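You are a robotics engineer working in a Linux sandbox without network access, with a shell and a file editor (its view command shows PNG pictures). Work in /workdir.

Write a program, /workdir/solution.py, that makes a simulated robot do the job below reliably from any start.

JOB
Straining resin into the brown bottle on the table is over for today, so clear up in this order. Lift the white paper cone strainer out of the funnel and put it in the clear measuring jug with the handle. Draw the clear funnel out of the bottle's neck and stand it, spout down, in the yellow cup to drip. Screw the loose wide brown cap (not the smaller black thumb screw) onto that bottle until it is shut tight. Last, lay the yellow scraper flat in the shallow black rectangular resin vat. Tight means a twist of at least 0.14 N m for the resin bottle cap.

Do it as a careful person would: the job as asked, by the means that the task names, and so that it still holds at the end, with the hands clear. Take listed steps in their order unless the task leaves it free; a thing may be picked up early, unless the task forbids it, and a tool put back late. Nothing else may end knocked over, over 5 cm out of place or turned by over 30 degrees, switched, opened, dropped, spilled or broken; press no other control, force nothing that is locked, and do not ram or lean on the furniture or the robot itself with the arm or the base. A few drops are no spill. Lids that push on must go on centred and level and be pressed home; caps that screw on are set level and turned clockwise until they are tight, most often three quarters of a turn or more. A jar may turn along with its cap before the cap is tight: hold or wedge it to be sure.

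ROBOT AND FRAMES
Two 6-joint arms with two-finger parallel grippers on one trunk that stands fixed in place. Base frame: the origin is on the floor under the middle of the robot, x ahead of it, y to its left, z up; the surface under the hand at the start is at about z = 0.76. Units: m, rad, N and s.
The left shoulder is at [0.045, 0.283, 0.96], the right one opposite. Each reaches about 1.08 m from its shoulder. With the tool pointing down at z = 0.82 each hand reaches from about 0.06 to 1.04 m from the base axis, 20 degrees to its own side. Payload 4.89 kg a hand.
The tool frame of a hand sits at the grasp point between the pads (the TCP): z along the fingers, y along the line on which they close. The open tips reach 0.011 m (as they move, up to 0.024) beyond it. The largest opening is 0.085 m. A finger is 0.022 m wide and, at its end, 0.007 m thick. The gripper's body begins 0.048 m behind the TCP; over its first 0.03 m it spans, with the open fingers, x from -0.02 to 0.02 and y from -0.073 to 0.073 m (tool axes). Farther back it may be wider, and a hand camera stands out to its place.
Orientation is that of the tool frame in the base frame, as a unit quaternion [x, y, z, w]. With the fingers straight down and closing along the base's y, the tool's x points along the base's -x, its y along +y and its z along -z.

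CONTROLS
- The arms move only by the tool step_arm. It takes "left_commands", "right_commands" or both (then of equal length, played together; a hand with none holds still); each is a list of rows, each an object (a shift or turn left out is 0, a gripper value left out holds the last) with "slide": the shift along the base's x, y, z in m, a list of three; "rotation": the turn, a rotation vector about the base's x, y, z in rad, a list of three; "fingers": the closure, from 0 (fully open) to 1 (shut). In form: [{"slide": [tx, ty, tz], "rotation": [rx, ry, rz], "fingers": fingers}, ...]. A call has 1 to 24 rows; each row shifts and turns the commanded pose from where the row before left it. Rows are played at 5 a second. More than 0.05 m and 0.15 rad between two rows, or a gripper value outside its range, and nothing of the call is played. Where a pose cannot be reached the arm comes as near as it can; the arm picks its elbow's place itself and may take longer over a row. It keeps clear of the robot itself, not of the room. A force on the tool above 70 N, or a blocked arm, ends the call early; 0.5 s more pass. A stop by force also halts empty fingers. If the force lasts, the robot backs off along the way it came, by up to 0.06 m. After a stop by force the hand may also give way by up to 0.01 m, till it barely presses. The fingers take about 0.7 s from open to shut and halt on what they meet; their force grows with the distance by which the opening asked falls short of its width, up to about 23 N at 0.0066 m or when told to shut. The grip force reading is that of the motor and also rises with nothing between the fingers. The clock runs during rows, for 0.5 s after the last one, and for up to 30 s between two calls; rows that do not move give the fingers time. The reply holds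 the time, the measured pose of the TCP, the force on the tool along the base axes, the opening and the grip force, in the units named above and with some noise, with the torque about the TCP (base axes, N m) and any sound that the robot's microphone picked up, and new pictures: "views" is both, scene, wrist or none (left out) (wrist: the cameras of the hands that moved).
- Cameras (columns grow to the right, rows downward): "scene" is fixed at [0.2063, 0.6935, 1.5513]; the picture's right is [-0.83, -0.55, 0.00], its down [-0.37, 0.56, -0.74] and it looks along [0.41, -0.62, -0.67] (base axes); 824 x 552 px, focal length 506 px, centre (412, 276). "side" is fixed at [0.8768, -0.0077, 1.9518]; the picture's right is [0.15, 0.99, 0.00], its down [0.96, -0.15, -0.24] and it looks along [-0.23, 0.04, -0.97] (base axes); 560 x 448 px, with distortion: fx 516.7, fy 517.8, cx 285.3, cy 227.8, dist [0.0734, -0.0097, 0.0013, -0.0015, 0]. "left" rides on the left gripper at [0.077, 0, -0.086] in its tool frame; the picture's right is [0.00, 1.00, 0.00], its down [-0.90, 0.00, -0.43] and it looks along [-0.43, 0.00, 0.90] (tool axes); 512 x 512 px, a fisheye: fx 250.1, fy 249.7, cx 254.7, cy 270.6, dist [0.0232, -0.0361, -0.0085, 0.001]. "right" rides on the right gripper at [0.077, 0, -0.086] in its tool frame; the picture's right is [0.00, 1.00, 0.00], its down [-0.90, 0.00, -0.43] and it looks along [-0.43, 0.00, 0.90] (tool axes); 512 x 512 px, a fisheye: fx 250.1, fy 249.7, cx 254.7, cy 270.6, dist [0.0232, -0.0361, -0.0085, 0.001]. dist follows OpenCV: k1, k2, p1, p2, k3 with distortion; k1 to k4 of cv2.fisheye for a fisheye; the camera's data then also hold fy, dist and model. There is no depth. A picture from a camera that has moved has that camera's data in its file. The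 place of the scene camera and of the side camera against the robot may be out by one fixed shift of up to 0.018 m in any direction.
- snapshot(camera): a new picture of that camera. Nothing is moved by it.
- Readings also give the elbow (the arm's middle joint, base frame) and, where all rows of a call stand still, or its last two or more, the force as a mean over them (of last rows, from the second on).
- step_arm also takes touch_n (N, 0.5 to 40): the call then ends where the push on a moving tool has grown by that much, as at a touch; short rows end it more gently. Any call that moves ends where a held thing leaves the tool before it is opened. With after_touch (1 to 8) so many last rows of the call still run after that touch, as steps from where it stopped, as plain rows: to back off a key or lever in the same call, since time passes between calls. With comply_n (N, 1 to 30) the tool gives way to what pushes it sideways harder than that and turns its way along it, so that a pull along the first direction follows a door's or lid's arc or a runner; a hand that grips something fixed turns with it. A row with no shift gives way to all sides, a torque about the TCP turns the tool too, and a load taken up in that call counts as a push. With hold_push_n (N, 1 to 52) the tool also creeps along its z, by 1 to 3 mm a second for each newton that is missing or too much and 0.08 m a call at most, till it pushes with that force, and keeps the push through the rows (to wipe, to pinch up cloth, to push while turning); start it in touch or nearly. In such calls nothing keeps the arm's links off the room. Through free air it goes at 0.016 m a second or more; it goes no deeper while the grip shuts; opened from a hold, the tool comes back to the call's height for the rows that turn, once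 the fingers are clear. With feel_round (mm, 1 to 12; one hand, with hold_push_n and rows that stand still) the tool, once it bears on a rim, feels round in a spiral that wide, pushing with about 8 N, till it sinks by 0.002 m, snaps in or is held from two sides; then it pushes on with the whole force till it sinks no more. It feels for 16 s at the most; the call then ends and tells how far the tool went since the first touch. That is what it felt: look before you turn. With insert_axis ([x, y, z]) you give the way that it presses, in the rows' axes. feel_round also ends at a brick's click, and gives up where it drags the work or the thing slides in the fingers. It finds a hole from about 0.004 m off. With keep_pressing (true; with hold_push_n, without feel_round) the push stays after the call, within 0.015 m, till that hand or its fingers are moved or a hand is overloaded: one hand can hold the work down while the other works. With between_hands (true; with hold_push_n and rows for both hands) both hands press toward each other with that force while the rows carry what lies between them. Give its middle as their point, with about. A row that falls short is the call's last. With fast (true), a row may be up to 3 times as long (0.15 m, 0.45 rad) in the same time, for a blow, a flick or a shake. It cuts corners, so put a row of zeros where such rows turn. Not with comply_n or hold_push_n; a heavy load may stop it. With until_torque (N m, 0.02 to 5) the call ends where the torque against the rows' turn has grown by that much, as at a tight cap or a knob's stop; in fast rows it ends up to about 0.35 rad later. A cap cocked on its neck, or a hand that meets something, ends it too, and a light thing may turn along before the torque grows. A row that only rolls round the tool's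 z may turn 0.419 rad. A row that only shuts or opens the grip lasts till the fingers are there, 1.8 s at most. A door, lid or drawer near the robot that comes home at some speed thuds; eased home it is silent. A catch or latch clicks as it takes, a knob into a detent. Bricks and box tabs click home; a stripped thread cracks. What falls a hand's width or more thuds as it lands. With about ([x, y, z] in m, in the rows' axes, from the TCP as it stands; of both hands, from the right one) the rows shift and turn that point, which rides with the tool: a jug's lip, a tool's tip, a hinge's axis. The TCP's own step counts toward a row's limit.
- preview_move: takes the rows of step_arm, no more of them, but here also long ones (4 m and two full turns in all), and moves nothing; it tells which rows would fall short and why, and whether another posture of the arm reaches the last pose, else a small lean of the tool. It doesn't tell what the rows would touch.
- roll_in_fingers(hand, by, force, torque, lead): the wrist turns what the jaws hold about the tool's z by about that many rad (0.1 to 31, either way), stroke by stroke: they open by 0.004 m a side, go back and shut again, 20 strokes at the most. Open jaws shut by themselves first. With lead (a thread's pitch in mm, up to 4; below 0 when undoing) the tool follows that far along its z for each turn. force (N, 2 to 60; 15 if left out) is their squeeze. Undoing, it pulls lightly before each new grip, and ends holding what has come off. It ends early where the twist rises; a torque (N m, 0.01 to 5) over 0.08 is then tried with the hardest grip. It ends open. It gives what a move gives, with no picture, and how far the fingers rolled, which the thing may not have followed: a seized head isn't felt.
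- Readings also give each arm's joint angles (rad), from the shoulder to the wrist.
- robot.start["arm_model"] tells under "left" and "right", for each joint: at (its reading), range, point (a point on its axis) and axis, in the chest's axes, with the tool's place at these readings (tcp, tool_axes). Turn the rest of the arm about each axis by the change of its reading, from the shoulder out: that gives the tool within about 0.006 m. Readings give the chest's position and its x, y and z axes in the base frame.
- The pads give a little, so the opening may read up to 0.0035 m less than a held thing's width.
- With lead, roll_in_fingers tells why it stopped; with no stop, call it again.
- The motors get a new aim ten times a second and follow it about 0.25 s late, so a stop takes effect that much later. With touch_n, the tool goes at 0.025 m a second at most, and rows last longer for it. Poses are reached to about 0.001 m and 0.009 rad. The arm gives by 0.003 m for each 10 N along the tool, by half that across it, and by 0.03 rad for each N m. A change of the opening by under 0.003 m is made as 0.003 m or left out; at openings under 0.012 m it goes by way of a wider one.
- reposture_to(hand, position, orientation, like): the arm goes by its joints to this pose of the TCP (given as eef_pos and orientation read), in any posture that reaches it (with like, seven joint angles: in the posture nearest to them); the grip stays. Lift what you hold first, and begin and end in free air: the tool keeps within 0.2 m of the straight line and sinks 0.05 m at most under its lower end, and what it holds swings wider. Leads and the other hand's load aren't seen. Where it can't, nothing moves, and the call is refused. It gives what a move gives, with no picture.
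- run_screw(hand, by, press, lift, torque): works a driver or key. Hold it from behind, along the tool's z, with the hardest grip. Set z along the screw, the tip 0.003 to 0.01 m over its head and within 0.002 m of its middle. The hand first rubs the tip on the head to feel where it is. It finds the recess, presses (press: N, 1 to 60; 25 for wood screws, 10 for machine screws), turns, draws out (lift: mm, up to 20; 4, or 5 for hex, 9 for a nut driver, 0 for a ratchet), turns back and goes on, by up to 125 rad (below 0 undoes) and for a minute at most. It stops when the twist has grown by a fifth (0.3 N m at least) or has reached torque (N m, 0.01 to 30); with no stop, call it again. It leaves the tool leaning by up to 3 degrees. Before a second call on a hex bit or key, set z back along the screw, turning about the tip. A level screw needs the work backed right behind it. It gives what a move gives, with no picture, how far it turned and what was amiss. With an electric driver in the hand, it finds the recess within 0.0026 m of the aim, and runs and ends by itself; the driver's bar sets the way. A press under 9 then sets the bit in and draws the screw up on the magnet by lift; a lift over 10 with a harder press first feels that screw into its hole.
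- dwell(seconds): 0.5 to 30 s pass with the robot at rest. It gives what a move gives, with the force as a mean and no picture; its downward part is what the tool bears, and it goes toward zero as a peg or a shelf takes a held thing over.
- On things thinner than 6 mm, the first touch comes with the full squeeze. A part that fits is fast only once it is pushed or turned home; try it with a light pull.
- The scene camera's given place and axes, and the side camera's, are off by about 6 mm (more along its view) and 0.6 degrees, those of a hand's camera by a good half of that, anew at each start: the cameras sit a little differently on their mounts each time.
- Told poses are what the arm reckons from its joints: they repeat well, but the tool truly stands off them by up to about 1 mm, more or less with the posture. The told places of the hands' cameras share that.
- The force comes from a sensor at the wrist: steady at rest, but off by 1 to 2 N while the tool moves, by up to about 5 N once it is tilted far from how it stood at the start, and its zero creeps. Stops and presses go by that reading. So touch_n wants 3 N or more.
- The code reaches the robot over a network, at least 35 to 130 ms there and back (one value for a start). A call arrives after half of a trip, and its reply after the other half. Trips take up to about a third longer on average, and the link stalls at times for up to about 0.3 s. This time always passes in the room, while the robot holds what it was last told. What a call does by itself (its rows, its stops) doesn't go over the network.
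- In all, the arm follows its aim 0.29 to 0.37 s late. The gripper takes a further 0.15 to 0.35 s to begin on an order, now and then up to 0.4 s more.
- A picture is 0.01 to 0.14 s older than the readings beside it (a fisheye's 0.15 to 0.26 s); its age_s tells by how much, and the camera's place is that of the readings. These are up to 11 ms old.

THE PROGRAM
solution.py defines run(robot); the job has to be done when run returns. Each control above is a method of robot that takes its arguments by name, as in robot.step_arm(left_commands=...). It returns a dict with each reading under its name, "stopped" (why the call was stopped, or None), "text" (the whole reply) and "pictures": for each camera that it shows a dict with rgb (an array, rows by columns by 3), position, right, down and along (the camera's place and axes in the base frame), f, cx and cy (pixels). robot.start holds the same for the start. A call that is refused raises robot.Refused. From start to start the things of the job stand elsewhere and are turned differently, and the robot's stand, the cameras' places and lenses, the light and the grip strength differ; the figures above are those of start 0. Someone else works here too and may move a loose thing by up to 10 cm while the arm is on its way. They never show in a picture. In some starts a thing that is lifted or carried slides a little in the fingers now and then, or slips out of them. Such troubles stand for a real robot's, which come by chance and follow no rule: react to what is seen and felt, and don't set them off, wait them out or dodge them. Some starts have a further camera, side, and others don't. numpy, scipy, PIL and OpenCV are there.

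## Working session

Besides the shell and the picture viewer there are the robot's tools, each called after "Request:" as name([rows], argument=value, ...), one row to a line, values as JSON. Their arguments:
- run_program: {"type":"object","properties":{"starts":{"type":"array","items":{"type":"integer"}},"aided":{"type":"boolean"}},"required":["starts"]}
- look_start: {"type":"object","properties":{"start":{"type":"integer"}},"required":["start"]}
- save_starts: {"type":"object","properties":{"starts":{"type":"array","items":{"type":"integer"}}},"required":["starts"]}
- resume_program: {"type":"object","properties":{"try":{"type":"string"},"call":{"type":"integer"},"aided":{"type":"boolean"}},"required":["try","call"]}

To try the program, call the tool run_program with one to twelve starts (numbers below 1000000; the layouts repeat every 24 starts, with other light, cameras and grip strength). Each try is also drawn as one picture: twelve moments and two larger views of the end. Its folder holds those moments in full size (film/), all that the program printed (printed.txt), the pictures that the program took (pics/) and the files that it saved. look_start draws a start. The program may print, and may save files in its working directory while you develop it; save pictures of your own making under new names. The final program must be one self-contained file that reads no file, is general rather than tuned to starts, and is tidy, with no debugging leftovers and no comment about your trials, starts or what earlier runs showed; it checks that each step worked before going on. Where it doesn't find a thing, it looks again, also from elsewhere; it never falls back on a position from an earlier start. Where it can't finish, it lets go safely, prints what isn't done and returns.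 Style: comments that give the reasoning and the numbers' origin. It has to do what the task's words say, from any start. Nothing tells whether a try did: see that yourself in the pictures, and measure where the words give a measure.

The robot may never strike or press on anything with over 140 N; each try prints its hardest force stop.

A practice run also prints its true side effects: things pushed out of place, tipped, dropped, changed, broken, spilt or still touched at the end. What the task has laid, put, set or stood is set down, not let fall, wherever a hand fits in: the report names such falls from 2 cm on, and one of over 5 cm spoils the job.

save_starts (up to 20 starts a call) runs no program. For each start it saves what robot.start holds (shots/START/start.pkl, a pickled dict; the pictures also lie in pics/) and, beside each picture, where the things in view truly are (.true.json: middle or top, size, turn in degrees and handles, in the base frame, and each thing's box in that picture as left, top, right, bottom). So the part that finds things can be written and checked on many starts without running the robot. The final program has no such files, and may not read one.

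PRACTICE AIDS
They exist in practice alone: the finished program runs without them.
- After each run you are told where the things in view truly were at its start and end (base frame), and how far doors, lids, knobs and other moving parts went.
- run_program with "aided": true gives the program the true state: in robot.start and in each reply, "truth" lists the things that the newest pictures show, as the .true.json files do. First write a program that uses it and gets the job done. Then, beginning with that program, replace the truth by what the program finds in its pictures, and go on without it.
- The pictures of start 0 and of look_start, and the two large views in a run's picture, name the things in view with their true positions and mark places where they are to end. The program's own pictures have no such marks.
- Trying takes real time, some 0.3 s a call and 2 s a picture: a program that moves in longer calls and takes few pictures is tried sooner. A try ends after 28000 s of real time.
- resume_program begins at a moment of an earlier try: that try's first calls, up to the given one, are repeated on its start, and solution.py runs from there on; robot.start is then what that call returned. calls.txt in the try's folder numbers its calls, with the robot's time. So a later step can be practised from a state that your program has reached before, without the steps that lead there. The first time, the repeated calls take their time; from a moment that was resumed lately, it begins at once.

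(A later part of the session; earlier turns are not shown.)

```bash
cd /workdir; cat src/40_room.py src/50_arm.py
```

```text
# ---------------------------------------------------------------------------------------------
# What else stands in the way
# ---------------------------------------------------------------------------------------------

def clutter_heights(views, table):
    """How high other things may stand on the table, as (grid, heights).

    Space through which any view shows the bare table is empty. What is left over, from the table up,
    holds the things, and errs on the safe side.
    """
    grid = Grid(WORK_AREA, 0.005)
    masks = [is_table(view.colour, table).astype(np.float32) for view in views]
    heights, solid = np.zeros(grid.shape), None
    for level in np.arange(0.005, 0.24, 0.01):
        bare, seen = np.zeros(grid.shape), np.zeros(grid.shape)
        for view, mask in zip(views, masks):
            share, sharpness = view.from_above(grid, TABLE + level, mask)
            bare += (sharpness > 0.02) & (share > 0.9)
            seen += sharpness > 0.02
        if solid is None:
            # The floor round the table is not bare table either, but nothing stands there.
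            top = np.argwhere(ndimage.binary_opening(bare > 0.6 * seen, iterations=4))[:, ::-1].astype(np.int32)
            top = cv2.fillConvexPoly(np.zeros(grid.shape, np.uint8), cv2.convexHull(top), 1)
            solid = np.maximum.accumulate(ndimage.binary_erosion(top, iterations=4), 0)
        solid &= ndimage.binary_opening((seen > 0) & (bare == 0))
        heights[solid] = level + 0.005
    return grid, heights


# The work lamp's white shade hangs over the table, at the height of the wrists: a cone with its rim down.
LAMP = Shape([Wall(circle(0.187, 0.0), circle(0.045, 0.14), "near", None)], circle(0.187, 0.0), *WHITE)
LAMP_RIM = 1.20


def find_lamp(views):
    """The pose of the lamp's shade (None if none is seen): a cone that is white inside its flanks, and not outside."""
    places = np.stack(np.meshgrid(np.arange(0.8, 1.35, 0.015), np.arange(-0.7, 0.7, 0.015), [LAMP_RIM]), -1)
    places = places.reshape(-1, 3)
    heights, shares = (np.ravel(a) for a in np.meshgrid(np.linspace(0.02, 0.12, 5), np.linspace(-1, 1, 8)))
    radii = np.interp(heights, [0, 0.14], [0.187, 0.045])
    total = np.zeros(len(places))
    for view in views:
        across = unit(np.cross(places - view.eye, UP))[:, None]
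        for sign, offsets in ((1, shares * (radii - 0.015)), (-1, np.sign(shares) * (radii + 0.03))):
            colour, shown = view.at_pixels(view.project(places[:, None] + offsets[:, None] * across
                                                        + heights[:, None] * UP)[0])
            total += sign * ((LAMP.likeness(colour) - 0.5) * shown).mean(1)
    pose, support = fit(LAMP, frame(places[total.argmax()]), views, ON_LEVEL + [0, 0, 0.01, 0, 0, 0], 0.03)
    return pose if support > 0.3 else None


# Solids that enclose each thing, in its own frame: lower radius, upper radius, from z, to z, and half the
# length and width of a rectangle that the round section is swept over. The jug's takes in its handle, at any yaw.
BULK = {
    "strainer": [(0.006, 0.093, 0.0, 0.125, 0, 0)],
    "funnel": [(0.007, 0.007, 0.0, 0.025, 0, 0), (0.009, 0.048, 0.025, 0.086, 0, 0)],
    "bottle": [(0.0375, 0.0375, 0.0, 0.135, 0, 0), (0.022, 0.022, 0.135, 0.173, 0, 0)],
    "jug": [(0.085, 0.1, 0.0, 0.145, 0, 0)],
    "cup": [(0.028, 0.037, 0.0, 0.1, 0, 0)],
    "cap": [(0.0215, 0.0215, 0.0, 0.022, 0, 0)],
    "vat": [(0.01, 0.01, 0.0, 0.027, 0.08, 0.045)],
    "scraper": [(0.011, 0.011, 0.0, 0.01, 0.06, 0.008)],
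    "lamp": [(0.19, 0.05, 0.0, 0.15, 0, 0), (0.05, 0.05, -0.09, 0.0, 0, 0)],
    "lamp stand": [(0.02, 0.02, -0.07, 0.0, 0.15, 0.25)],
}


def bulk_points(name, extra=0.0):
    """Points on the outside of a thing's bulk, grown by extra."""
    round_about = heading(AROUND[2::5])
    return np.concatenate([round_about * (radius + extra) + np.sign(round_about) * [x, y, 0] + z * UP
                           for low, high, bottom, top, x, y in BULK[name]
                           for radius, z in ((low, bottom), ((low + high) / 2, (bottom + top) / 2), (high, top + extra))])


def bulk_distance(name, pose, points):
    """Signed distance of points from a thing's bulk."""
    local = (points - pose[:3, 3]) @ pose[:3, :3]
    nearest = np.inf
    for low, high, bottom, top, x, y in BULK[name]:
        out = np.hypot(np.maximum(abs(local[..., 0]) - x, 0), np.maximum(abs(local[..., 1]) - y, 0))
        up, tall, flare = local[..., 2] - bottom, top - bottom, high - low
        past_end = abs(up - tall / 2) - tall / 2
        to_end = np.hypot(np.maximum(out - np.where(up < tall / 2, low, high), 0), past_end)
        share = np.clip(((out - low) * flare + up * tall) / (flare ** 2 + tall ** 2), 0, 1)
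        past_flank = out - low - share * flare
        distance = np.minimum(to_end, np.hypot(past_flank, up - share * tall))
        nearest = np.minimum(nearest, np.where((past_flank < 0) & (past_end < 0), -distance, distance))
    return nearest


class Clutter:
    """Distances from the things on the table that are no part of the job."""

    CELL = 0.01

    def __init__(self, grid, heights):
        self.origin = np.r_[grid.origin + grid.step / 2, TABLE + self.CELL / 2]
        heights = heights.reshape(len(heights) // 2, 2, -1, 2).max((1, 3))
        solid = (heights[..., None] > (np.arange(36) + 0.5) * self.CELL) & (heights[..., None] > 0.015)
        solid[-1, -1, 0] = True         # a far corner, so that distances are defined on a bare table too
        outside, inside = (ndimage.distance_transform_edt(part) for part in (~solid, solid))
        self.field = np.where(solid, 0.5 - inside, outside - 0.5) * self.CELL

    def distance(self, points):
        return ndimage.map_coordinates(self.field, np.moveaxis((points - self.origin) / self.CELL, -1, 0),
                                       order=1, mode="nearest")


# ---------------------------------------------------------------------------------------------
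# The arms' shape and reach
# ---------------------------------------------------------------------------------------------
# A hand's pose is six numbers: the TCP, a yaw about the vertical, and the fingers' lean from straight down
# (its direction in the yawed axes times its angle). Going straight between two poses of equal lean keeps a
# held thing upright, and since the yaw is not wrapped, it never takes the last joint through its stop.

DOWN = np.diag([-1.0, 1.0, -1.0])
CAMERA = np.array([0.077, 0.0, -0.086])     # in the tool frame, as given
CAMERA_LEAN = 0.445                         # of its axis towards the fingers, as given


def leaning(lean):
    return turn(np.stack([lean[..., 1], -lean[..., 0], 0 * lean[..., 0]], -1))


def tools_of(poses):
    """Tool frames (n, 4, 4) of poses (n, 6)."""
    poses = np.atleast_2d(poses)
    tools = np.tile(np.eye(4), (len(poses), 1, 1))
    tools[:, :3, :3] = turn(poses[:, 3:4] * UP) @ leaning(poses[:, 4:]) @ DOWN
    tools[:, :3, 3] = poses[:, :3]
    return tools


def tool_of(pose):
    return tools_of(pose)[0]


class Posture:
    """Where an arm's joints lie for tool frames (n, 4, 4), elbow up. Lengths are those of arm_model."""

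    def __init__(self, hand, tools):
        side, pointing = SIDE[hand], tools[:, :3, 2]
        self.base = np.array([0.06, side * 0.42, 0.96])
        self.wrist = tools[:, :3, 3] - 0.242 * pointing
        out = norm((self.wrist - self.base)[:, :2])
        # The forearm swings in an upright plane, and the wrist stands 0.134 off it, towards the robot's middle.
        self.plane = azimuth(self.wrist - self.base) + side * np.arcsin(np.minimum(0.134 / out, 1))
        self.outward = side * heading(self.plane + np.pi / 2)
        stub = unit(np.cross(pointing, side * self.outward))
        self.bend = self.wrist - 0.1 * stub
        self.fore = self.bend + 0.134 * self.outward
        span, direction = norm(self.fore - self.base), unit(self.fore - self.base)
        along = (0.425 ** 2 - 0.392 ** 2 + span ** 2) / (2 * span)
        rise = np.sqrt(np.maximum(0.425 ** 2 - along ** 2, 0))
        self.elbow = self.base + along[:, None] * direction + rise[:, None] * np.cross(direction, side * self.outward)
        self.roll = np.arctan2((np.cross(stub, tools[:, :3, 0]) * pointing).sum(1), -(stub * tools[:, :3, 0]).sum(1))
        # Room left before the arm is stretched or folded, or the wrist's axes line up; scaled like a clearance.
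        self.slack = np.min([2 * (0.808 - span), span - 0.22, out - 0.2,
                             0.3 * (0.93 - abs((pointing * self.outward).sum(1)))], 0)


def poses_of(hand, tools):
    """Poses (n, 6) of tool frames, with the yaw that the last joint can take."""
    tools = np.reshape(tools, (-1, 4, 4))
    pointing, posture = tools[:, :3, 2], Posture(hand, tools)
    angle = np.arccos(np.clip(-pointing[:, 2], -1, 1))
    upright = np.swapaxes(leaning(angle[:, None] * unit(pointing[:, :2])), 1, 2) @ tools[:, :3, :3] @ DOWN
    yaw = posture.plane + posture.roll + wrap(azimuth(upright[:, :, 0]) - posture.plane - posture.roll)
    return np.c_[tools[:, :3, 3], yaw, angle[:, None] * heading(azimuth(pointing) - yaw)[:, :2]]


def shifted(poses, shift):
    """Poses moved by a shift in the base frame."""
    return poses + np.concatenate([shift, np.zeros(np.shape(shift))], -1)


def backed(poses, distance):
    """Poses drawn back along the fingers."""
    return shifted(poses, -distance * tools_of(poses)[:, :3, 2].reshape(np.shape(poses)[:-1] + (3,)))


# Spheres (x, y, z, radius in the tool frame) round the gripper's body, its camera and the block opposite.
GRIPPER = np.array([(0, 0.05, -0.075, 0.021), (0, -0.05, -0.075, 0.021), (0, 0, -0.09, 0.038), (0, 0, -0.125, 0.04),
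                    (0, 0, -0.16, 0.04), (0.083, 0.008, -0.1, 0.025), (0.083, -0.008, -0.1, 0.025),
                    (0.05, 0, -0.115, 0.02), (-0.04, 0, -0.104, 0.026)])


def finger_spheres(opening):
    tip, half = tip_reach(opening), opening / 2
    return np.array([(0, side * (half + out), tip - back, radius) for side in (-1, 1)
                     for out, back, radius in ((0.004, 0.01, 0.011), (0.006, 0.03, 0.012), (0.015, 0.052, 0.018))])


class Body:
    """Spheres (n, k, 4) that enclose an arm at n poses: its links, its gripper, and its fingers with their load."""

    def __init__(self, hand, poses, opening, load=np.zeros((0, 3))):
        poses = np.atleast_2d(poses)
        tools = tools_of(poses)
        arm = Posture(hand, tools)
        shoulder, upper_end = (point - 0.138 * arm.outward for point in (arm.base, arm.elbow))

        def link(a, b, count, radius):
            centres = np.linspace(a, b, count, axis=1)
            return np.dstack([centres, np.full(centres.shape[:2], radius)])

        def on_tool(spheres):
            centres = np.einsum("nij,kj->nki", tools[:, :3, :3], spheres[:, :3]) + tools[:, None, :3, 3]
            return np.dstack([centres, np.tile(spheres[:, 3], (len(poses), 1))])

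        self.forearm = link(arm.elbow, arm.fore, 8, 0.05)
        self.links = np.hstack([link(shoulder, upper_end, 6, 0.062), link(upper_end, arm.elbow, 3, 0.065), self.forearm,
                                link(arm.fore + 0.015 * arm.outward, arm.bend, 4, 0.046),
                                link(arm.bend + 0.15 * (arm.bend - arm.wrist), arm.wrist, 3, 0.046),
                                link(arm.wrist - 0.018 * tools[:, :3, 2], arm.wrist + 0.05 * tools[:, :3, 2], 3, 0.044)])
        self.gripper = on_tool(GRIPPER)
        self.front = on_tool(np.r_[finger_spheres(opening), np.c_[load, np.full(len(load), 0.002)]])
        self.all = np.hstack([self.links, self.gripper, self.front])
        roll = poses[:, 3] - arm.plane
        roll += wrap(arm.roll - roll)
        self.slack = np.minimum(arm.slack, 0.3 * (2.98 - abs(roll)))        # the last joint stops at 3.05


def gap(first, second):
    """The least gap between two sets of spheres, for each of n poses."""
    a, b = first[..., :3], second[..., :3]
    squares = (a ** 2).sum(2)[:, :, None] + (b ** 2).sum(2)[:, None] - 2 * a @ np.swapaxes(b, 1, 2)
    return (np.sqrt(np.maximum(squares, 0)) - first[:, :, None, 3] - second[:, None, :, 3]).min((1, 2))


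def crowding(clearance):
    """What a clearance costs in choosing between ways: nothing from 0.05 on, 1 at nought, and steeply more below."""
    return (np.maximum(0.05 - clearance, 0) / 0.05) ** 2 + BLOCKED * (clearance < 0) * (1 - clearance)


BLOCKED = 100.0


def spaced(corners, step, swing):
    """Poses along straight lines through the corners, no more than a step and a swing apart."""
    result = [corners[0]]
    for a, b in zip(corners, corners[1:]):
        need = max(norm(b[:3] - a[:3]) / step, (abs(b[3] - a[3]) + norm(b[4:] - a[4:])) / swing)
        result.extend(np.linspace(a, b, int(need) + 2)[1:])
    return np.array(result)
```

```bash
cd /workdir; cat src/60_cell.py
```

```text
# ---------------------------------------------------------------------------------------------
# The robot in its room: moving and looking
# ---------------------------------------------------------------------------------------------

OPEN = 0.085
SURE = 0.25         # the score from which a thing counts as found; things score 0.4 to 0.8 in the clear
STILL = 0.35        # the support from which it is still in its place; its edges give 0.45 or more, bare table 0.2


def closure(opening):
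    """The gripper value for an opening."""
    return float(np.clip(1 - opening / 0.087, 0, 1)) if opening < OPEN else 0.0


def parking(hand):
    """Out of the other arm's way and clear of all things, with the camera on the middle of the table."""
    return np.array([0.44, SIDE[hand] * 0.44, 1.15, -SIDE[hand] * 0.7, 0.35, 0.0])


class Cell:
    """The robot, and what it knows of the room."""

    def __init__(self, robot):
        self.robot, self.reading = robot, robot.start
        self.mount = {hand: np.zeros(6) for hand in SIDE}
        self.things = {}                                # name: its pose, as last seen or carried to
        self.load = {hand: None for hand in SIDE}       # (name, its pose in the tool frame)
        self.lost = set()                               # names of the things that are not where they were
        self.clutter = None
        self.random = np.random.default_rng(0)

    # --- readings

    def call(self, control, **arguments):
        """Use one of the robot's controls, and keep track of what the hands carry."""
        try:
            self.reading = getattr(self.robot, control)(**arguments)
        except self.robot.Refused as refusal:
            raise Trouble(f"{control} was refused: {refusal}") from refusal
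        for hand, load in self.load.items():
            if load:
                self.things[load[0]] = self.tool(hand) @ load[1]
            if load and f"({hand} hand): the held thing left" in str(self.reading["stopped"]):
                self.slipped(hand)
        return self.reading

    def slipped(self, hand):
        """A load has left the fingers. Till it is found, it is taken to lie under them."""
        name, self.load[hand] = self.load[hand][0], None
        self.things[name] = standing(*self.things[name][:2, 3])
        self.lost.add(name)
        raise Trouble(f"the {name} has slipped out of the fingers")

    def tool(self, hand):
        return frame(self.reading[f"{hand}_eef_pos"], Rotation.from_quat(self.reading[f"{hand}_orientation"]).as_matrix())

    def pose(self, hand):
        return poses_of(hand, self.tool(hand))[0]

    def opening(self, hand):
        return float(np.clip(self.reading[f"{hand}_width"], 0, OPEN))

    def body(self, hand, poses=None, opening=None, load=None):
        """The arm at some poses; as it is now, in whatever is left out."""
        load = self.load[hand] if load is None else load
        return Body(hand, self.pose(hand) if poses is None else poses, self.opening(hand) if opening is None else opening,
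                    carry(load[1], bulk_points(load[0])) if load else np.zeros((0, 3)))

    # --- planning

    def cost(self, hand, poses, opening=None, load=None, touching=(), absent=(), parked=False):
        """How hemmed in the arm is at each pose; BLOCKED or more if it can't be there.

        Fingers and load may meet what touching names; things in absent don't count. With parked, the
        other arm is taken to be parked by then.
        """
        load = self.load[hand] if load is None else load
        body = self.body(hand, poses, opening, load)
        behind = np.hstack([body.links, body.gripper])
        gaps = [body.slack, gap(body.gripper, body.forearm), body.gripper[..., 0].min(1) - 0.2]   # 0.2: the trunk
        for name, pose in self.things.items():
            if name not in absent and not (load and name == load[0]):
                spheres = behind if name in touching else body.all
                gaps.append((bulk_distance(name, pose, spheres[..., :3]) - spheres[..., 3]).min(1))
        spheres = behind if "table" in touching else body.all
        gaps.append((spheres[..., 2] - spheres[..., 3]).min(1) - TABLE)
        if self.clutter:
            # The clutter is known too large, so reaching up to 0.02 into it is costly but not ruled out.
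            clear = (self.clutter.distance(body.all[..., :3]) - body.all[..., 3]).min(1)
            gaps.append(np.maximum(clear, (clear + 0.02) / 3))
        other = Body(OTHER[hand], parking(OTHER[hand]), OPEN) if parked else self.body(OTHER[hand], load=())
        gaps.append(gap(body.all, other.all) - 0.01)
        return crowding(np.array(gaps)).sum(0)

    def route(self, hand, goal, **conditions):
        """Corners of a roomy way to the goal: the best of some plain ways, then bettered by random changes."""
        start = self.pose(hand)

        def best_of(ways):
            paths = [spaced([start, *way, goal], 0.02, 0.12) for way in ways]
            costs = self.cost(hand, np.concatenate(paths), **conditions)
            costs = np.split(costs, np.cumsum([len(path) for path in paths])[:-1])
            best = int(np.argmin([cost.sum() + 0.04 * len(cost) for cost in costs]))
            return ways[best], costs[best]

        ways = [[]]
        for height in (0.86, 0.94, 1.02, 1.1, 1.18):
            for pull in (0.0, 0.1, 0.2):        # towards the robot, to come out from under the lamp
                ends = [shifted(end, np.array([-np.clip(end[0] - 0.6, 0, pull), 0, max(height - end[2], 0)]))
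                        for end in (start, goal)]
                ways += [ends, ends[:1], ends[1:]]
        way, cost = best_of(ways)
        for spread in (0.08, 0.08, 0.05, 0.05, 0.03, 0.03):
            if cost.max() < max(cost[0], cost[-1]) + 0.1 < BLOCKED:
                break
            corners = np.array(way if len(way) > 1 else spaced([start, *way, goal], 0.01, 0.05))
            corners = corners if len(way) > 1 else corners[[len(corners) // 3, 2 * len(corners) // 3]]
            scale = spread * np.array([1, 1, 1, 3, 0, 0] if self.load[hand] else [1, 1, 1, 3, 2, 2])
            way, cost = best_of([way] + [list(corners + self.random.normal(size=corners.shape) * scale)
                                         for _ in range(30)])
        blocked = cost >= BLOCKED
        if blocked[-1] or blocked[np.argmin(blocked):].any():       # a way out of a tight spot is allowed
            raise NoWay(f"the {hand} arm has no clear way")
        return [*way, goal]

    # --- moving

    def rows(self, hand, poses):
        tools = np.r_[[self.tool(hand)], tools_of(poses)]
        turns = Rotation.from_matrix(tools[1:, :3, :3] @ np.swapaxes(tools[:-1, :3, :3], 1, 2)).as_rotvec()
        return [{"slide": slide.tolist(), "rotation": rotation.tolist()}
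                for slide, rotation in zip(np.diff(tools[:, :3, 3], axis=0), turns)]

    def slide(self, hand, corners, step=0.035, opening=None, touch=None):
        """Go straight through the corners. With touch (N), stop at a touch and tell whether there was one."""
        poses = []
        for a, b in zip([self.pose(hand), *corners], corners):
            poses += [a] * bool(poses) + list(spaced([a, b], step, 3.5 * step)[1:])     # a pause keeps a corner sharp
        options = {"touch_n": touch} if touch else {}
        for first in range(0, len(poses), 24):
            rows = self.rows(hand, poses[first:first + 24])
            if opening is not None:
                rows[0]["fingers"] = closure(opening)
            stopped = self.call("step_arm", **{f"{hand}_commands": rows}, **options)["stopped"]
            if stopped and touch and "as was asked" in stopped:
                return True
            if stopped:
                raise Trouble(f"the {hand} arm was stopped: {stopped}")
        if norm(self.pose(hand)[:3] - corners[-1][:3]) > 0.008:
            raise Trouble(f"the {hand} arm fell short")
        return False

    def go(self, hand, goal, opening=None, **conditions):
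        """Go to a pose round whatever is in the way, more gently with a load."""
        widest = None if opening is None else max(opening, self.opening(hand))
        self.slide(hand, self.route(hand, goal, opening=widest, **conditions), 0.025 if self.load[hand] else 0.038, opening)

    def set_fingers(self, hand, opening):
        self.call("step_arm", **{f"{hand}_commands": [{"fingers": closure(opening)}]})

    def park(self, hand):
        goal = parking(hand)
        if self.load[hand]:
            goal[4:] = self.pose(hand)[4:]
        if norm(self.pose(hand) - goal) > 0.03:
            self.go(hand, goal, None if self.load[hand] else OPEN)

    def park_both(self):
        """One arm may stand in the other's way, so the first gets a second turn."""
        with contextlib.suppress(NoWay):
            self.park("left")
        self.park("right")
        self.park("left")

    # --- looking

    def views_in_reading(self, hands):
        views = []
        for hand in hands:
            view = View(self.reading["pictures"][hand], self.tool(hand), self.opening(hand), self.mount[hand])
            view.hand, view.other_arm = hand, self.body(OTHER[hand], load=()).all[0]
            views.append(view)
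        return views

    def look(self, *hands):
        """New pictures. A row at rest comes first, since a picture is up to 0.26 s older than its readings."""
        self.call("step_arm", views="wrist", **{f"{hand}_commands": [{}] for hand in hands})
        return self.views_in_reading(hands)

    def unblocked(self, name, views, place=None):
        """The views less what stands before or in a thing at a place, or before the table if no place is given."""
        others = {other: self.things[other] for other in ("strainer", "funnel", "bottle", "cup", "cap", "scraper")
                  if other in self.things and other != name and other not in self.lost}
        inside = [other for other, pose in others.items()
                  if place is not None and norm((pose - place)[:2, 3]) < 0.03 and pose[2, 3] > place[2, 3]]
        bodies = {other: carry(pose, bulk_points(other)) for other, pose in others.items()}
        # The scraper's thin blade doesn't show against the vat's floor.
        sunk = [carry(place, BLADE)] if name == "scraper" and place is not None and self.in_vat(place) else []
        result = []
        for view in views:
            limit = np.inf if place is None else norm(carry(place, SHAPES[name].points).mean(0) - view.eye)
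            before = [body for other, body in bodies.items() if other in inside or norm(body.mean(0) - view.eye) < limit]
            result.append(view.without(before + sunk, view.other_arm[norm(view.other_arm[:, :3] - view.eye) < limit]))
        return result

    def in_vat(self, pose):
        return "vat" in self.things and bulk_distance("vat", self.things["vat"], pose[:3, 3]) < -0.003

    def pile(self, name):
        """The things that stand in or on one another with this one, itself among them, from the bottom up."""
        away = {load[0] for load in self.load.values() if load} | self.lost
        near = [other for other, pose in self.things.items() if other in SHAPES and other not in away
                and norm(pose[:2, 3] - self.things[name][:2, 3]) < 0.025]
        return sorted({name, *near}, key=lambda other: self.things[other][2, 3])

    def note(self, name, pose):
        """Keep a thing's new pose. If it has been moved, so has the rest of its pile."""
        shift = (pose - self.things[name])[:3, 3] * [1, 1, 0]
        for other in self.pile(name) if norm(shift) > 0.015 else []:
            self.things[other] = frame(shift) @ self.things[other]
        self.things[name] = pose

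    def spot(self, name, views, far=0.115):
        """Find a thing again where it was, or as far from there as someone may have moved it."""
        shape, old = SHAPES[name], self.things[name]
        views = self.unblocked(name, views, old)
        pose, support = fit(shape, old, views, freedom_of(old))
        other, score = find(name, views, old[2, 3], old[:2, 3], far)
        if score > SURE:
            yaw = azimuth(old[:3, 0]) - azimuth(other[:3, 0])      # of the yaws that look alike, take the nearest
            other = other @ standing(0, 0, np.round(yaw / shape.period) * shape.period if shape.period else yaw, 0)
            other, other_support = fit(shape, other, views, freedom_of(old))
            if other_support > 1.15 * support:
                pose, support = other, other_support
        if support < STILL:
            self.lost.add(name)
            raise Trouble(f"the {name} is not where it was")
        self.note(name, pose)

    def check_load(self, hand, views):
        """See how the load sits in the fingers now; it may have slid down between them."""
        name, tool = self.load[hand][0], self.tool(hand)
        views = self.unblocked(name, views, self.things[name])
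        down = tool[:3, 1] * tool[2, 1] - UP
        slides = np.array([0, 0.007, 0.014, 0.021])
        poses, supports = zip(*(fit(SHAPES[name], frame(slid * down) @ self.things[name], views, IN_GRIP, 0.008, tool)
                                for slid in slides))
        self.things[name] = poses[np.argmax(supports - 3 * slides)]         # in doubt, it has not slid
        self.load[hand] = name, np.linalg.inv(tool) @ self.things[name]
```

```bash
cd /workdir; cat src/70_job.py
```

```text
# ---------------------------------------------------------------------------------------------
# How each thing is handled
# ---------------------------------------------------------------------------------------------

# Heights of the things' lowest points where they rest.
STRAINER_IN_FUNNEL, STRAINER_IN_JUG = 0.917, 0.828
FUNNEL_IN_BOTTLE, FUNNEL_IN_CUP = 0.891, 0.792
CAP_ON_NECK = 0.915
VAT_FLOOR = 0.764


def tool_frame(place, pointing, closing):
    closing = unit(closing - pointing * (closing @ pointing))
    return frame(place, np.stack([np.cross(closing, pointing), closing, pointing], 1))


def strainer_grips():
    """The paper's wall pinched at the rim, fingers along the cone, away from the ears."""
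    grips = []
    for angle in np.radians([40, 57, 73, 90, 107, 123, 140]):
        for side in (0, np.pi):
            rim = strainer_rim(angle + side)
            normal = np.cross(rim, strainer_rim(angle + side + 0.01) - rim)
            grips += [(tool_frame(rim - 0.004 * unit(rim), -unit(rim), way * normal), 0.0) for way in (-1, 1)]
    return grips


def funnel_grips():
    """The funnel's wall, which leans 29.5 degrees, pinched with the tips 0.018 down from the rim.
    Its hanging tab lies under one of the strainer's ears, along x, so grips there cost more."""
    grips = []
    for out in heading(AROUND[::3]):
        pointing = -np.sin(0.515) * out - np.cos(0.515) * UP
        grips += [(tool_frame(0.042 * out + 0.086 * UP - 0.006 * pointing, pointing, way * out), 3.0 * (abs(out[0]) > 0.7))
                  for way in (-1, 1)]
    return grips


def from_above(place, yaw, lean, opening, floor):
    """A grip with the tips' lower corners at the height floor, leaned about the line on which the fingers close."""
    pointing = np.sin(lean) * heading(yaw) - np.cos(lean) * UP
    height = floor + tip_reach(opening) * np.cos(lean) + 0.011 * abs(np.sin(lean))
    return tool_frame(np.array([*place, height]) - 0.015 * np.sin(lean) * heading(yaw), pointing, heading(yaw + np.pi / 2))


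def cap_grips():
    """Across the cap, with the tips 0.007 above its lower edge; leaned only to reach farther."""
    return [(from_above((0, 0), yaw, lean, 0.043, 0.007 - 0.01 * abs(lean)), 4 * abs(lean))
            for yaw in AROUND[::3] for lean in (0, 0.12, -0.12, 0.25, -0.25, 0.35, -0.35, 0.45)]


def scraper_grips():
    """Across the handle near the scraper's middle of weight, with the tips 0.002 above the table."""
    return [(from_above((along, 0), yaw, lean, 0.023, 0.002), 2 * abs(lean) + 10 * abs(along - 0.015))
            for along in (0.003, 0.015, 0.03) for yaw in (0, np.pi) for lean in np.arange(-4, 5) * 0.12]


class Handling:
    """How a thing is taken and put.

    grips: tool frames in the thing's frame, each with a cost. opening: of the fingers on the way in.
    width: the readings that a good grip gives. release: the opening that lets go.
    into: what it is put in, where it rests at the height rest; the hand aims for rest + short.
    play: how well it must be lined up. dip: how steeply the other hand best looks down at that.
    proud: how far any part of it may stand too high and it still rests properly.
    """

    def __init__(self, grips, opening, width, release, into, rest, short, play, dip, proud):
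        self.grips, self.grip_costs = map(np.array, zip(*grips))
        self.opening, self.width, self.release = opening, width, release
        self.into, self.rest, self.short = into, rest, short
        self.play, self.dip, self.proud = play, dip, proud


# The two cones are let go just short of home, where they would wedge; the cap and the scraper go on till they touch.
HANDLING = {
    "strainer": Handling(strainer_grips(), 0.03, (0.0008, 0.007), 0.02, "jug", STRAINER_IN_JUG, 0.006, 0.006, 0.45, 0.025),
    "funnel": Handling(funnel_grips(), 0.025, (0.0008, 0.007), 0.016, "cup", FUNNEL_IN_CUP, 0.006, 0.004, 0.45, 0.018),
    "cap": Handling(cap_grips(), 0.066, (0.038, 0.047), 0.06, "bottle", CAP_ON_NECK, -0.002, 0.0008, 0.15, 0.007),
    "scraper": Handling(scraper_grips(), 0.05, (0.016, 0.026), 0.038, "vat", VAT_FLOOR, -0.001, 0.0015, 0.6, 0.012),
}
BOTTLE_WIDTH = 0.069, 0.079
HOVER = 0.07        # drawn back so far along the fingers, a hand has the grip's place in the middle of its picture


# ---------------------------------------------------------------------------------------------
# Taking and putting
# ---------------------------------------------------------------------------------------------

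class Hands(Cell):

    def __init__(self, robot):
        super().__init__(robot)
        self.misses = []        # (name, grip) of grips that have failed

    def holds(self, hand):
        name = self.load[hand][0]
        narrowest, widest = BOTTLE_WIDTH if name == "bottle" else HANDLING[name].width
        return narrowest < self.opening(hand) < widest

    def clear_of(self, others, bottom):
        """How far to lift a thing whose lowest point is at the height bottom, to be well clear of the others."""
        tops = [self.things[other][2, 3] + BULK[other][-1][3] for other in others]
        return max(max(tops, default=TABLE) + 0.02 - bottom, 0.04)

    def places(self, name):
        """The poses in which a thing may be put down."""
        how = HANDLING[name]
        container = self.things[how.into]
        yaws = azimuth(container[:3, 0]) + (np.array([0, np.pi]) if name == "scraper" else AROUND[::3])
        return np.array([standing(*container[:2, 3], yaw, how.rest + how.short) for yaw in yaws])

    def placing_costs(self, hand, name, hold):
        """The hand's poses for putting a thing down at each of its places, and their costs with the way in and out."""
        how = HANDLING[name]
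        poses = poses_of(hand, self.places(name) @ np.linalg.inv(hold))
        way_in = np.r_[poses, shifted(poses, self.clear_of([how.into], how.rest) * UP)]
        costs = np.r_[self.cost(hand, way_in, how.release, (name, hold), (how.into, "table"), parked=True),
                      self.cost(hand, backed(poses, HOVER), how.release, (), absent=(name,), parked=True)]
        return poses, costs.reshape(3, -1).sum(0)

    def plan_pick(self, name):
        """(cost, hand, grip) that leave most room, both at the thing and where it is to go."""
        how, pile, picks, best = HANDLING[name], self.pile(name), [], (np.inf, None, None)
        lift = self.clear_of(pile[:-1], self.things[name][2, 3])
        grip_costs = how.grip_costs + sum(2.0 * (abs(how.grips - grip)[:, :3, 3].max(1) < 0.025)
                                          * (abs(how.grips[:, :3, 1] @ grip[:3, 1]) > 0.85)
                                          for missed, grip in self.misses if missed == name)
        for hand in SIDE:
            poses = poses_of(hand, self.things[name] @ how.grips)
            keys = np.r_[poses, backed(poses, HOVER), shifted(poses, lift * UP)]
            costs = self.cost(hand, keys, how.opening, (), (*pile, "table"), parked=True).reshape(3, -1).sum(0)
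            costs += grip_costs + 0.1 * abs(poses[:, 3] - Posture(hand, tools_of(poses)).plane)
            picks += zip(costs, [hand] * len(costs), how.grips, poses[:, 3])
        for cost, hand, grip, yaw in sorted(picks, key=lambda pick: pick[0]):
            if cost >= min(best[0], BLOCKED):
                break
            goals, later = self.placing_costs(hand, name, np.linalg.inv(grip))
            cost += (later + 0.1 * abs(goals[:, 3] - yaw)).min()
            if cost < best[0]:
                best = cost, hand, grip
        return best

    def grip(self, hand, name, grip, opening):
        """Take hold of a thing, with a fresh look before each stage of the way in. False if it has been moved."""
        planned = self.things[name] @ grip
        self.park(OTHER[hand])
        self.go(hand, backed(poses_of(hand, planned)[0], HOVER), opening)
        for now, then in ((HOVER, HOVER / 2), (HOVER / 2, 0), (0, 0)):
            self.spot(name, self.look(hand))
            seen = self.things[name] @ grip
            if abs(seen - planned)[:3, 3].max() > 0.012 or abs(seen - planned)[:3, :3].max() > 0.2:
                self.draw_back(hand, HOVER - now)
                return False
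            if now:
                pose = poses_of(hand, seen)[0]
                self.slide(hand, [backed(pose, now - 0.005), backed(pose, then)], 0.01, touch=3.5)
                if norm(self.pose(hand)[:3] - backed(pose, then)[:3]) > 0.004:
                    self.misses.append((name, grip))
                    raise Trouble(f"the fingers met something on the way to the {name}")
        self.set_fingers(hand, 0)
        self.load[hand] = name, np.linalg.inv(self.tool(hand)) @ self.things[name]
        if not self.holds(hand):
            self.load[hand] = None
            self.set_fingers(hand, opening)
            self.misses.append((name, grip))
            raise Trouble(f"the fingers missed the {name}")
        return True

    def take(self, name):
        """Grip a thing with the hand that suits best, and return that hand."""
        for _ in range(4):
            cost, hand, grip = self.plan_pick(name)
            if cost >= BLOCKED:
                raise Trouble(f"no hand can get at the {name}")
            if self.grip(hand, name, grip, HANDLING[name].opening):
                return hand
        raise Trouble(f"the {name} does not stay in place")

    def lift(self, hand, height, step=0.012):
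        self.slide(hand, [shifted(self.pose(hand), height * UP)], step)

    def lift_clear(self, hand):
        """Lift the load straight out of whatever it is in or on."""
        name = self.load[hand][0]
        points = carry(self.things[name], bulk_points(name))
        under = [other for other, pose in self.things.items() if other in SHAPES and other != name
                 and bulk_distance(other, pose, np.r_[points, [self.things[name][:3, 3]]]).min() < 0.01]
        if under or points[:, 2].min() < TABLE + 0.02:
            self.lift(hand, self.clear_of(under, points[:, 2].min()))

    def draw_back(self, hand, distance=HOVER):
        if distance:
            self.slide(hand, [backed(self.pose(hand), distance)], 0.015)

    def watch(self, hand, target, dip, busy):
        """Have a hand look at a place from the side: clear of the other arm at the poses busy, and across the
        line on which that arm's camera looks. Where there is no room for that, it looks on from where it is."""
        way, distance, steeper = (np.ravel(a) for a in np.meshgrid(np.radians(np.arange(-135, 136, 15)),
                                                                  (0.22, 0.29, 0.38, 0.5, 0.7), (0, 0.2, 0.4)))
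        slope = dip + steeper
        poses = np.c_[np.zeros((len(way), 3)), way, np.maximum(np.pi / 2 - slope - CAMERA_LEAN - 0.15, 0), 0 * way]
        sight = np.cos(slope)[:, None] * heading(way) - np.sin(slope)[:, None] * UP
        poses[:, :3] = target - distance[:, None] * sight - tools_of(poses)[:, :3, :3] @ CAMERA
        line = np.linspace(target - 0.07 * sight, target - distance[:, None] * sight, 12, axis=1)
        others = self.body(OTHER[hand], np.array(busy)).all.reshape(1, -1, 4)
        hidden = gap(np.dstack([line, np.zeros(line.shape[:2])]), others) < 0.015
        for name, pose in self.things.items():
            if norm(pose[:2, 3] - target[:2]) > 0.025:
                hidden |= bulk_distance(name, pose, line).min(1) < 0.015
        costs = self.cost(hand, poses, OPEN, parked=True) + crowding(gap(self.body(hand, poses, OPEN).all, others) - 0.02)
        costs += 5 * hidden + 3 * distance + 2 * steeper
        costs += 2 * np.cos(way - azimuth(target - carry(tool_of(busy[0]), CAMERA))) ** 4
        for k in np.argsort(costs)[:3]:
            if costs[k] < BLOCKED:
                with contextlib.suppress(NoWay):
                    return self.go(hand, poses[k], OPEN)

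    def line_up(self, name, into, views):
        """A level shift that betters how a held thing and its container were seen to lie to each other.

        Only what lies across each line of sight is used: there a thing's two flanks give its middle,
        and the camera's own errors are the same for both things.
        """
        lines, offsets = list(0.15 * np.eye(3)), [0.0] * 3      # a weak pull towards no shift
        freedom = np.array([0.005, 0.005, 0.002, 1e-5, 1e-5, 1e-5])
        for view in views:
            shifts = []
            for thing in (name, into):
                old = self.things[thing]
                pose, support = fit(SHAPES[thing], old, self.unblocked(thing, [view], old), freedom, 0.006)
                shifts += [(pose - old)[:3, 3]] * (support > 0.3)
            if len(shifts) == 2:
                lines.append(unit(np.cross(self.things[into][:3, 3] - view.eye, UP)))
                offsets.append(lines[-1] @ (shifts[1] - shifts[0]))
        return np.linalg.lstsq(lines, offsets, rcond=None)[0]

    def aim(self, hand, choice):
        """The pose for putting the load down at one of its places, from new pictures of both."""
        name = self.load[hand][0]
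        into, views = HANDLING[name].into, self.look(*SIDE)
        if not self.holds(hand):
            self.slipped(hand)
        self.check_load(hand, views)
        self.spot(into, views)
        pose = poses_of(hand, self.places(name)[choice] @ np.linalg.inv(self.load[hand][1]))[0]
        return shifted(pose, self.line_up(name, into, views))

    def bring(self, hand, height):
        """Carry the load to a height above its place and line it up. Returns which place, and the pose for it."""
        name, goal = self.load[hand][0], None
        how = HANDLING[name]
        for _ in range(8):
            if goal is None:
                poses, costs = self.placing_costs(hand, name, self.load[hand][1])
                choice = np.argmin(costs + 0.1 * abs(poses[:, 3] - self.pose(hand)[3]))
                if costs[choice] >= BLOCKED:
                    raise Trouble(f"the {name} can't be brought to the {how.into}")
                goal = poses[choice]
                if norm(shifted(goal, height * UP) - self.pose(hand)) > 0.03:
                    self.park(OTHER[hand])
                    self.go(hand, shifted(goal, height * UP))
                self.watch(OTHER[hand], self.things[how.into][:3, 3] + BULK[how.into][-1][3] * UP, how.dip,
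                           [self.pose(hand), goal, backed(goal, HOVER)])
            goal = self.aim(hand, choice)
            off = goal - self.pose(hand)
            if norm(off[:2]) > 0.02 or norm(off[3:]) > 0.25:
                goal = None
                continue
            self.slide(hand, [shifted(goal, height * UP)], 0.01)
            if norm(off[:2]) < how.play:
                break
        if goal is None:
            raise Trouble(f"the {how.into} does not stay in place")
        return choice, goal

    def put(self, hand):
        """Let the load down into its place in two stages, looking after each, and let go only once it is there."""
        name = self.load[hand][0]
        how = HANDLING[name]
        height = self.clear_of([how.into], how.rest)
        for attempt in range(6):
            choice, goal = self.bring(hand, height)
            aside = np.r_[self.random.normal(size=2) * 0.0005 * attempt, 0]         # not the same miss again
            for stage in (height / 2 + 0.005, 0):
                touched = self.slide(hand, [shifted(goal, aside + stage * UP)], 0.005, touch=3)
                goal = self.aim(hand, choice)
                off = self.pose(hand) - goal
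                if off[2] > stage + 0.008 or norm(off[:2]) > 0.012:         # on the rim it stays 0.013 or more too high
                    break
            else:
                if touched and how.short > 0:
                    self.lift(hand, 0.004)
                self.load[hand] = None
                self.set_fingers(hand, how.release)
                self.things[name] = standing(*self.things[how.into][:2, 3], azimuth(self.things[name][:3, 0]), how.rest)
                self.draw_back(hand)
                return
            self.lift(hand, max(height - off[2], 0.005))
        raise Trouble(f"the {name} does not go into the {how.into}")

    def in_place(self, name):
        """Whether a thing was last seen resting properly in its container."""
        how, pose, points = HANDLING[name], self.things[name], SHAPES[name].points
        return (norm(pose[:2, 3] - self.things[how.into][:2, 3]) < 0.025
                and (carry(pose, points) - points)[:, 2].max() < how.rest + how.proud)
```

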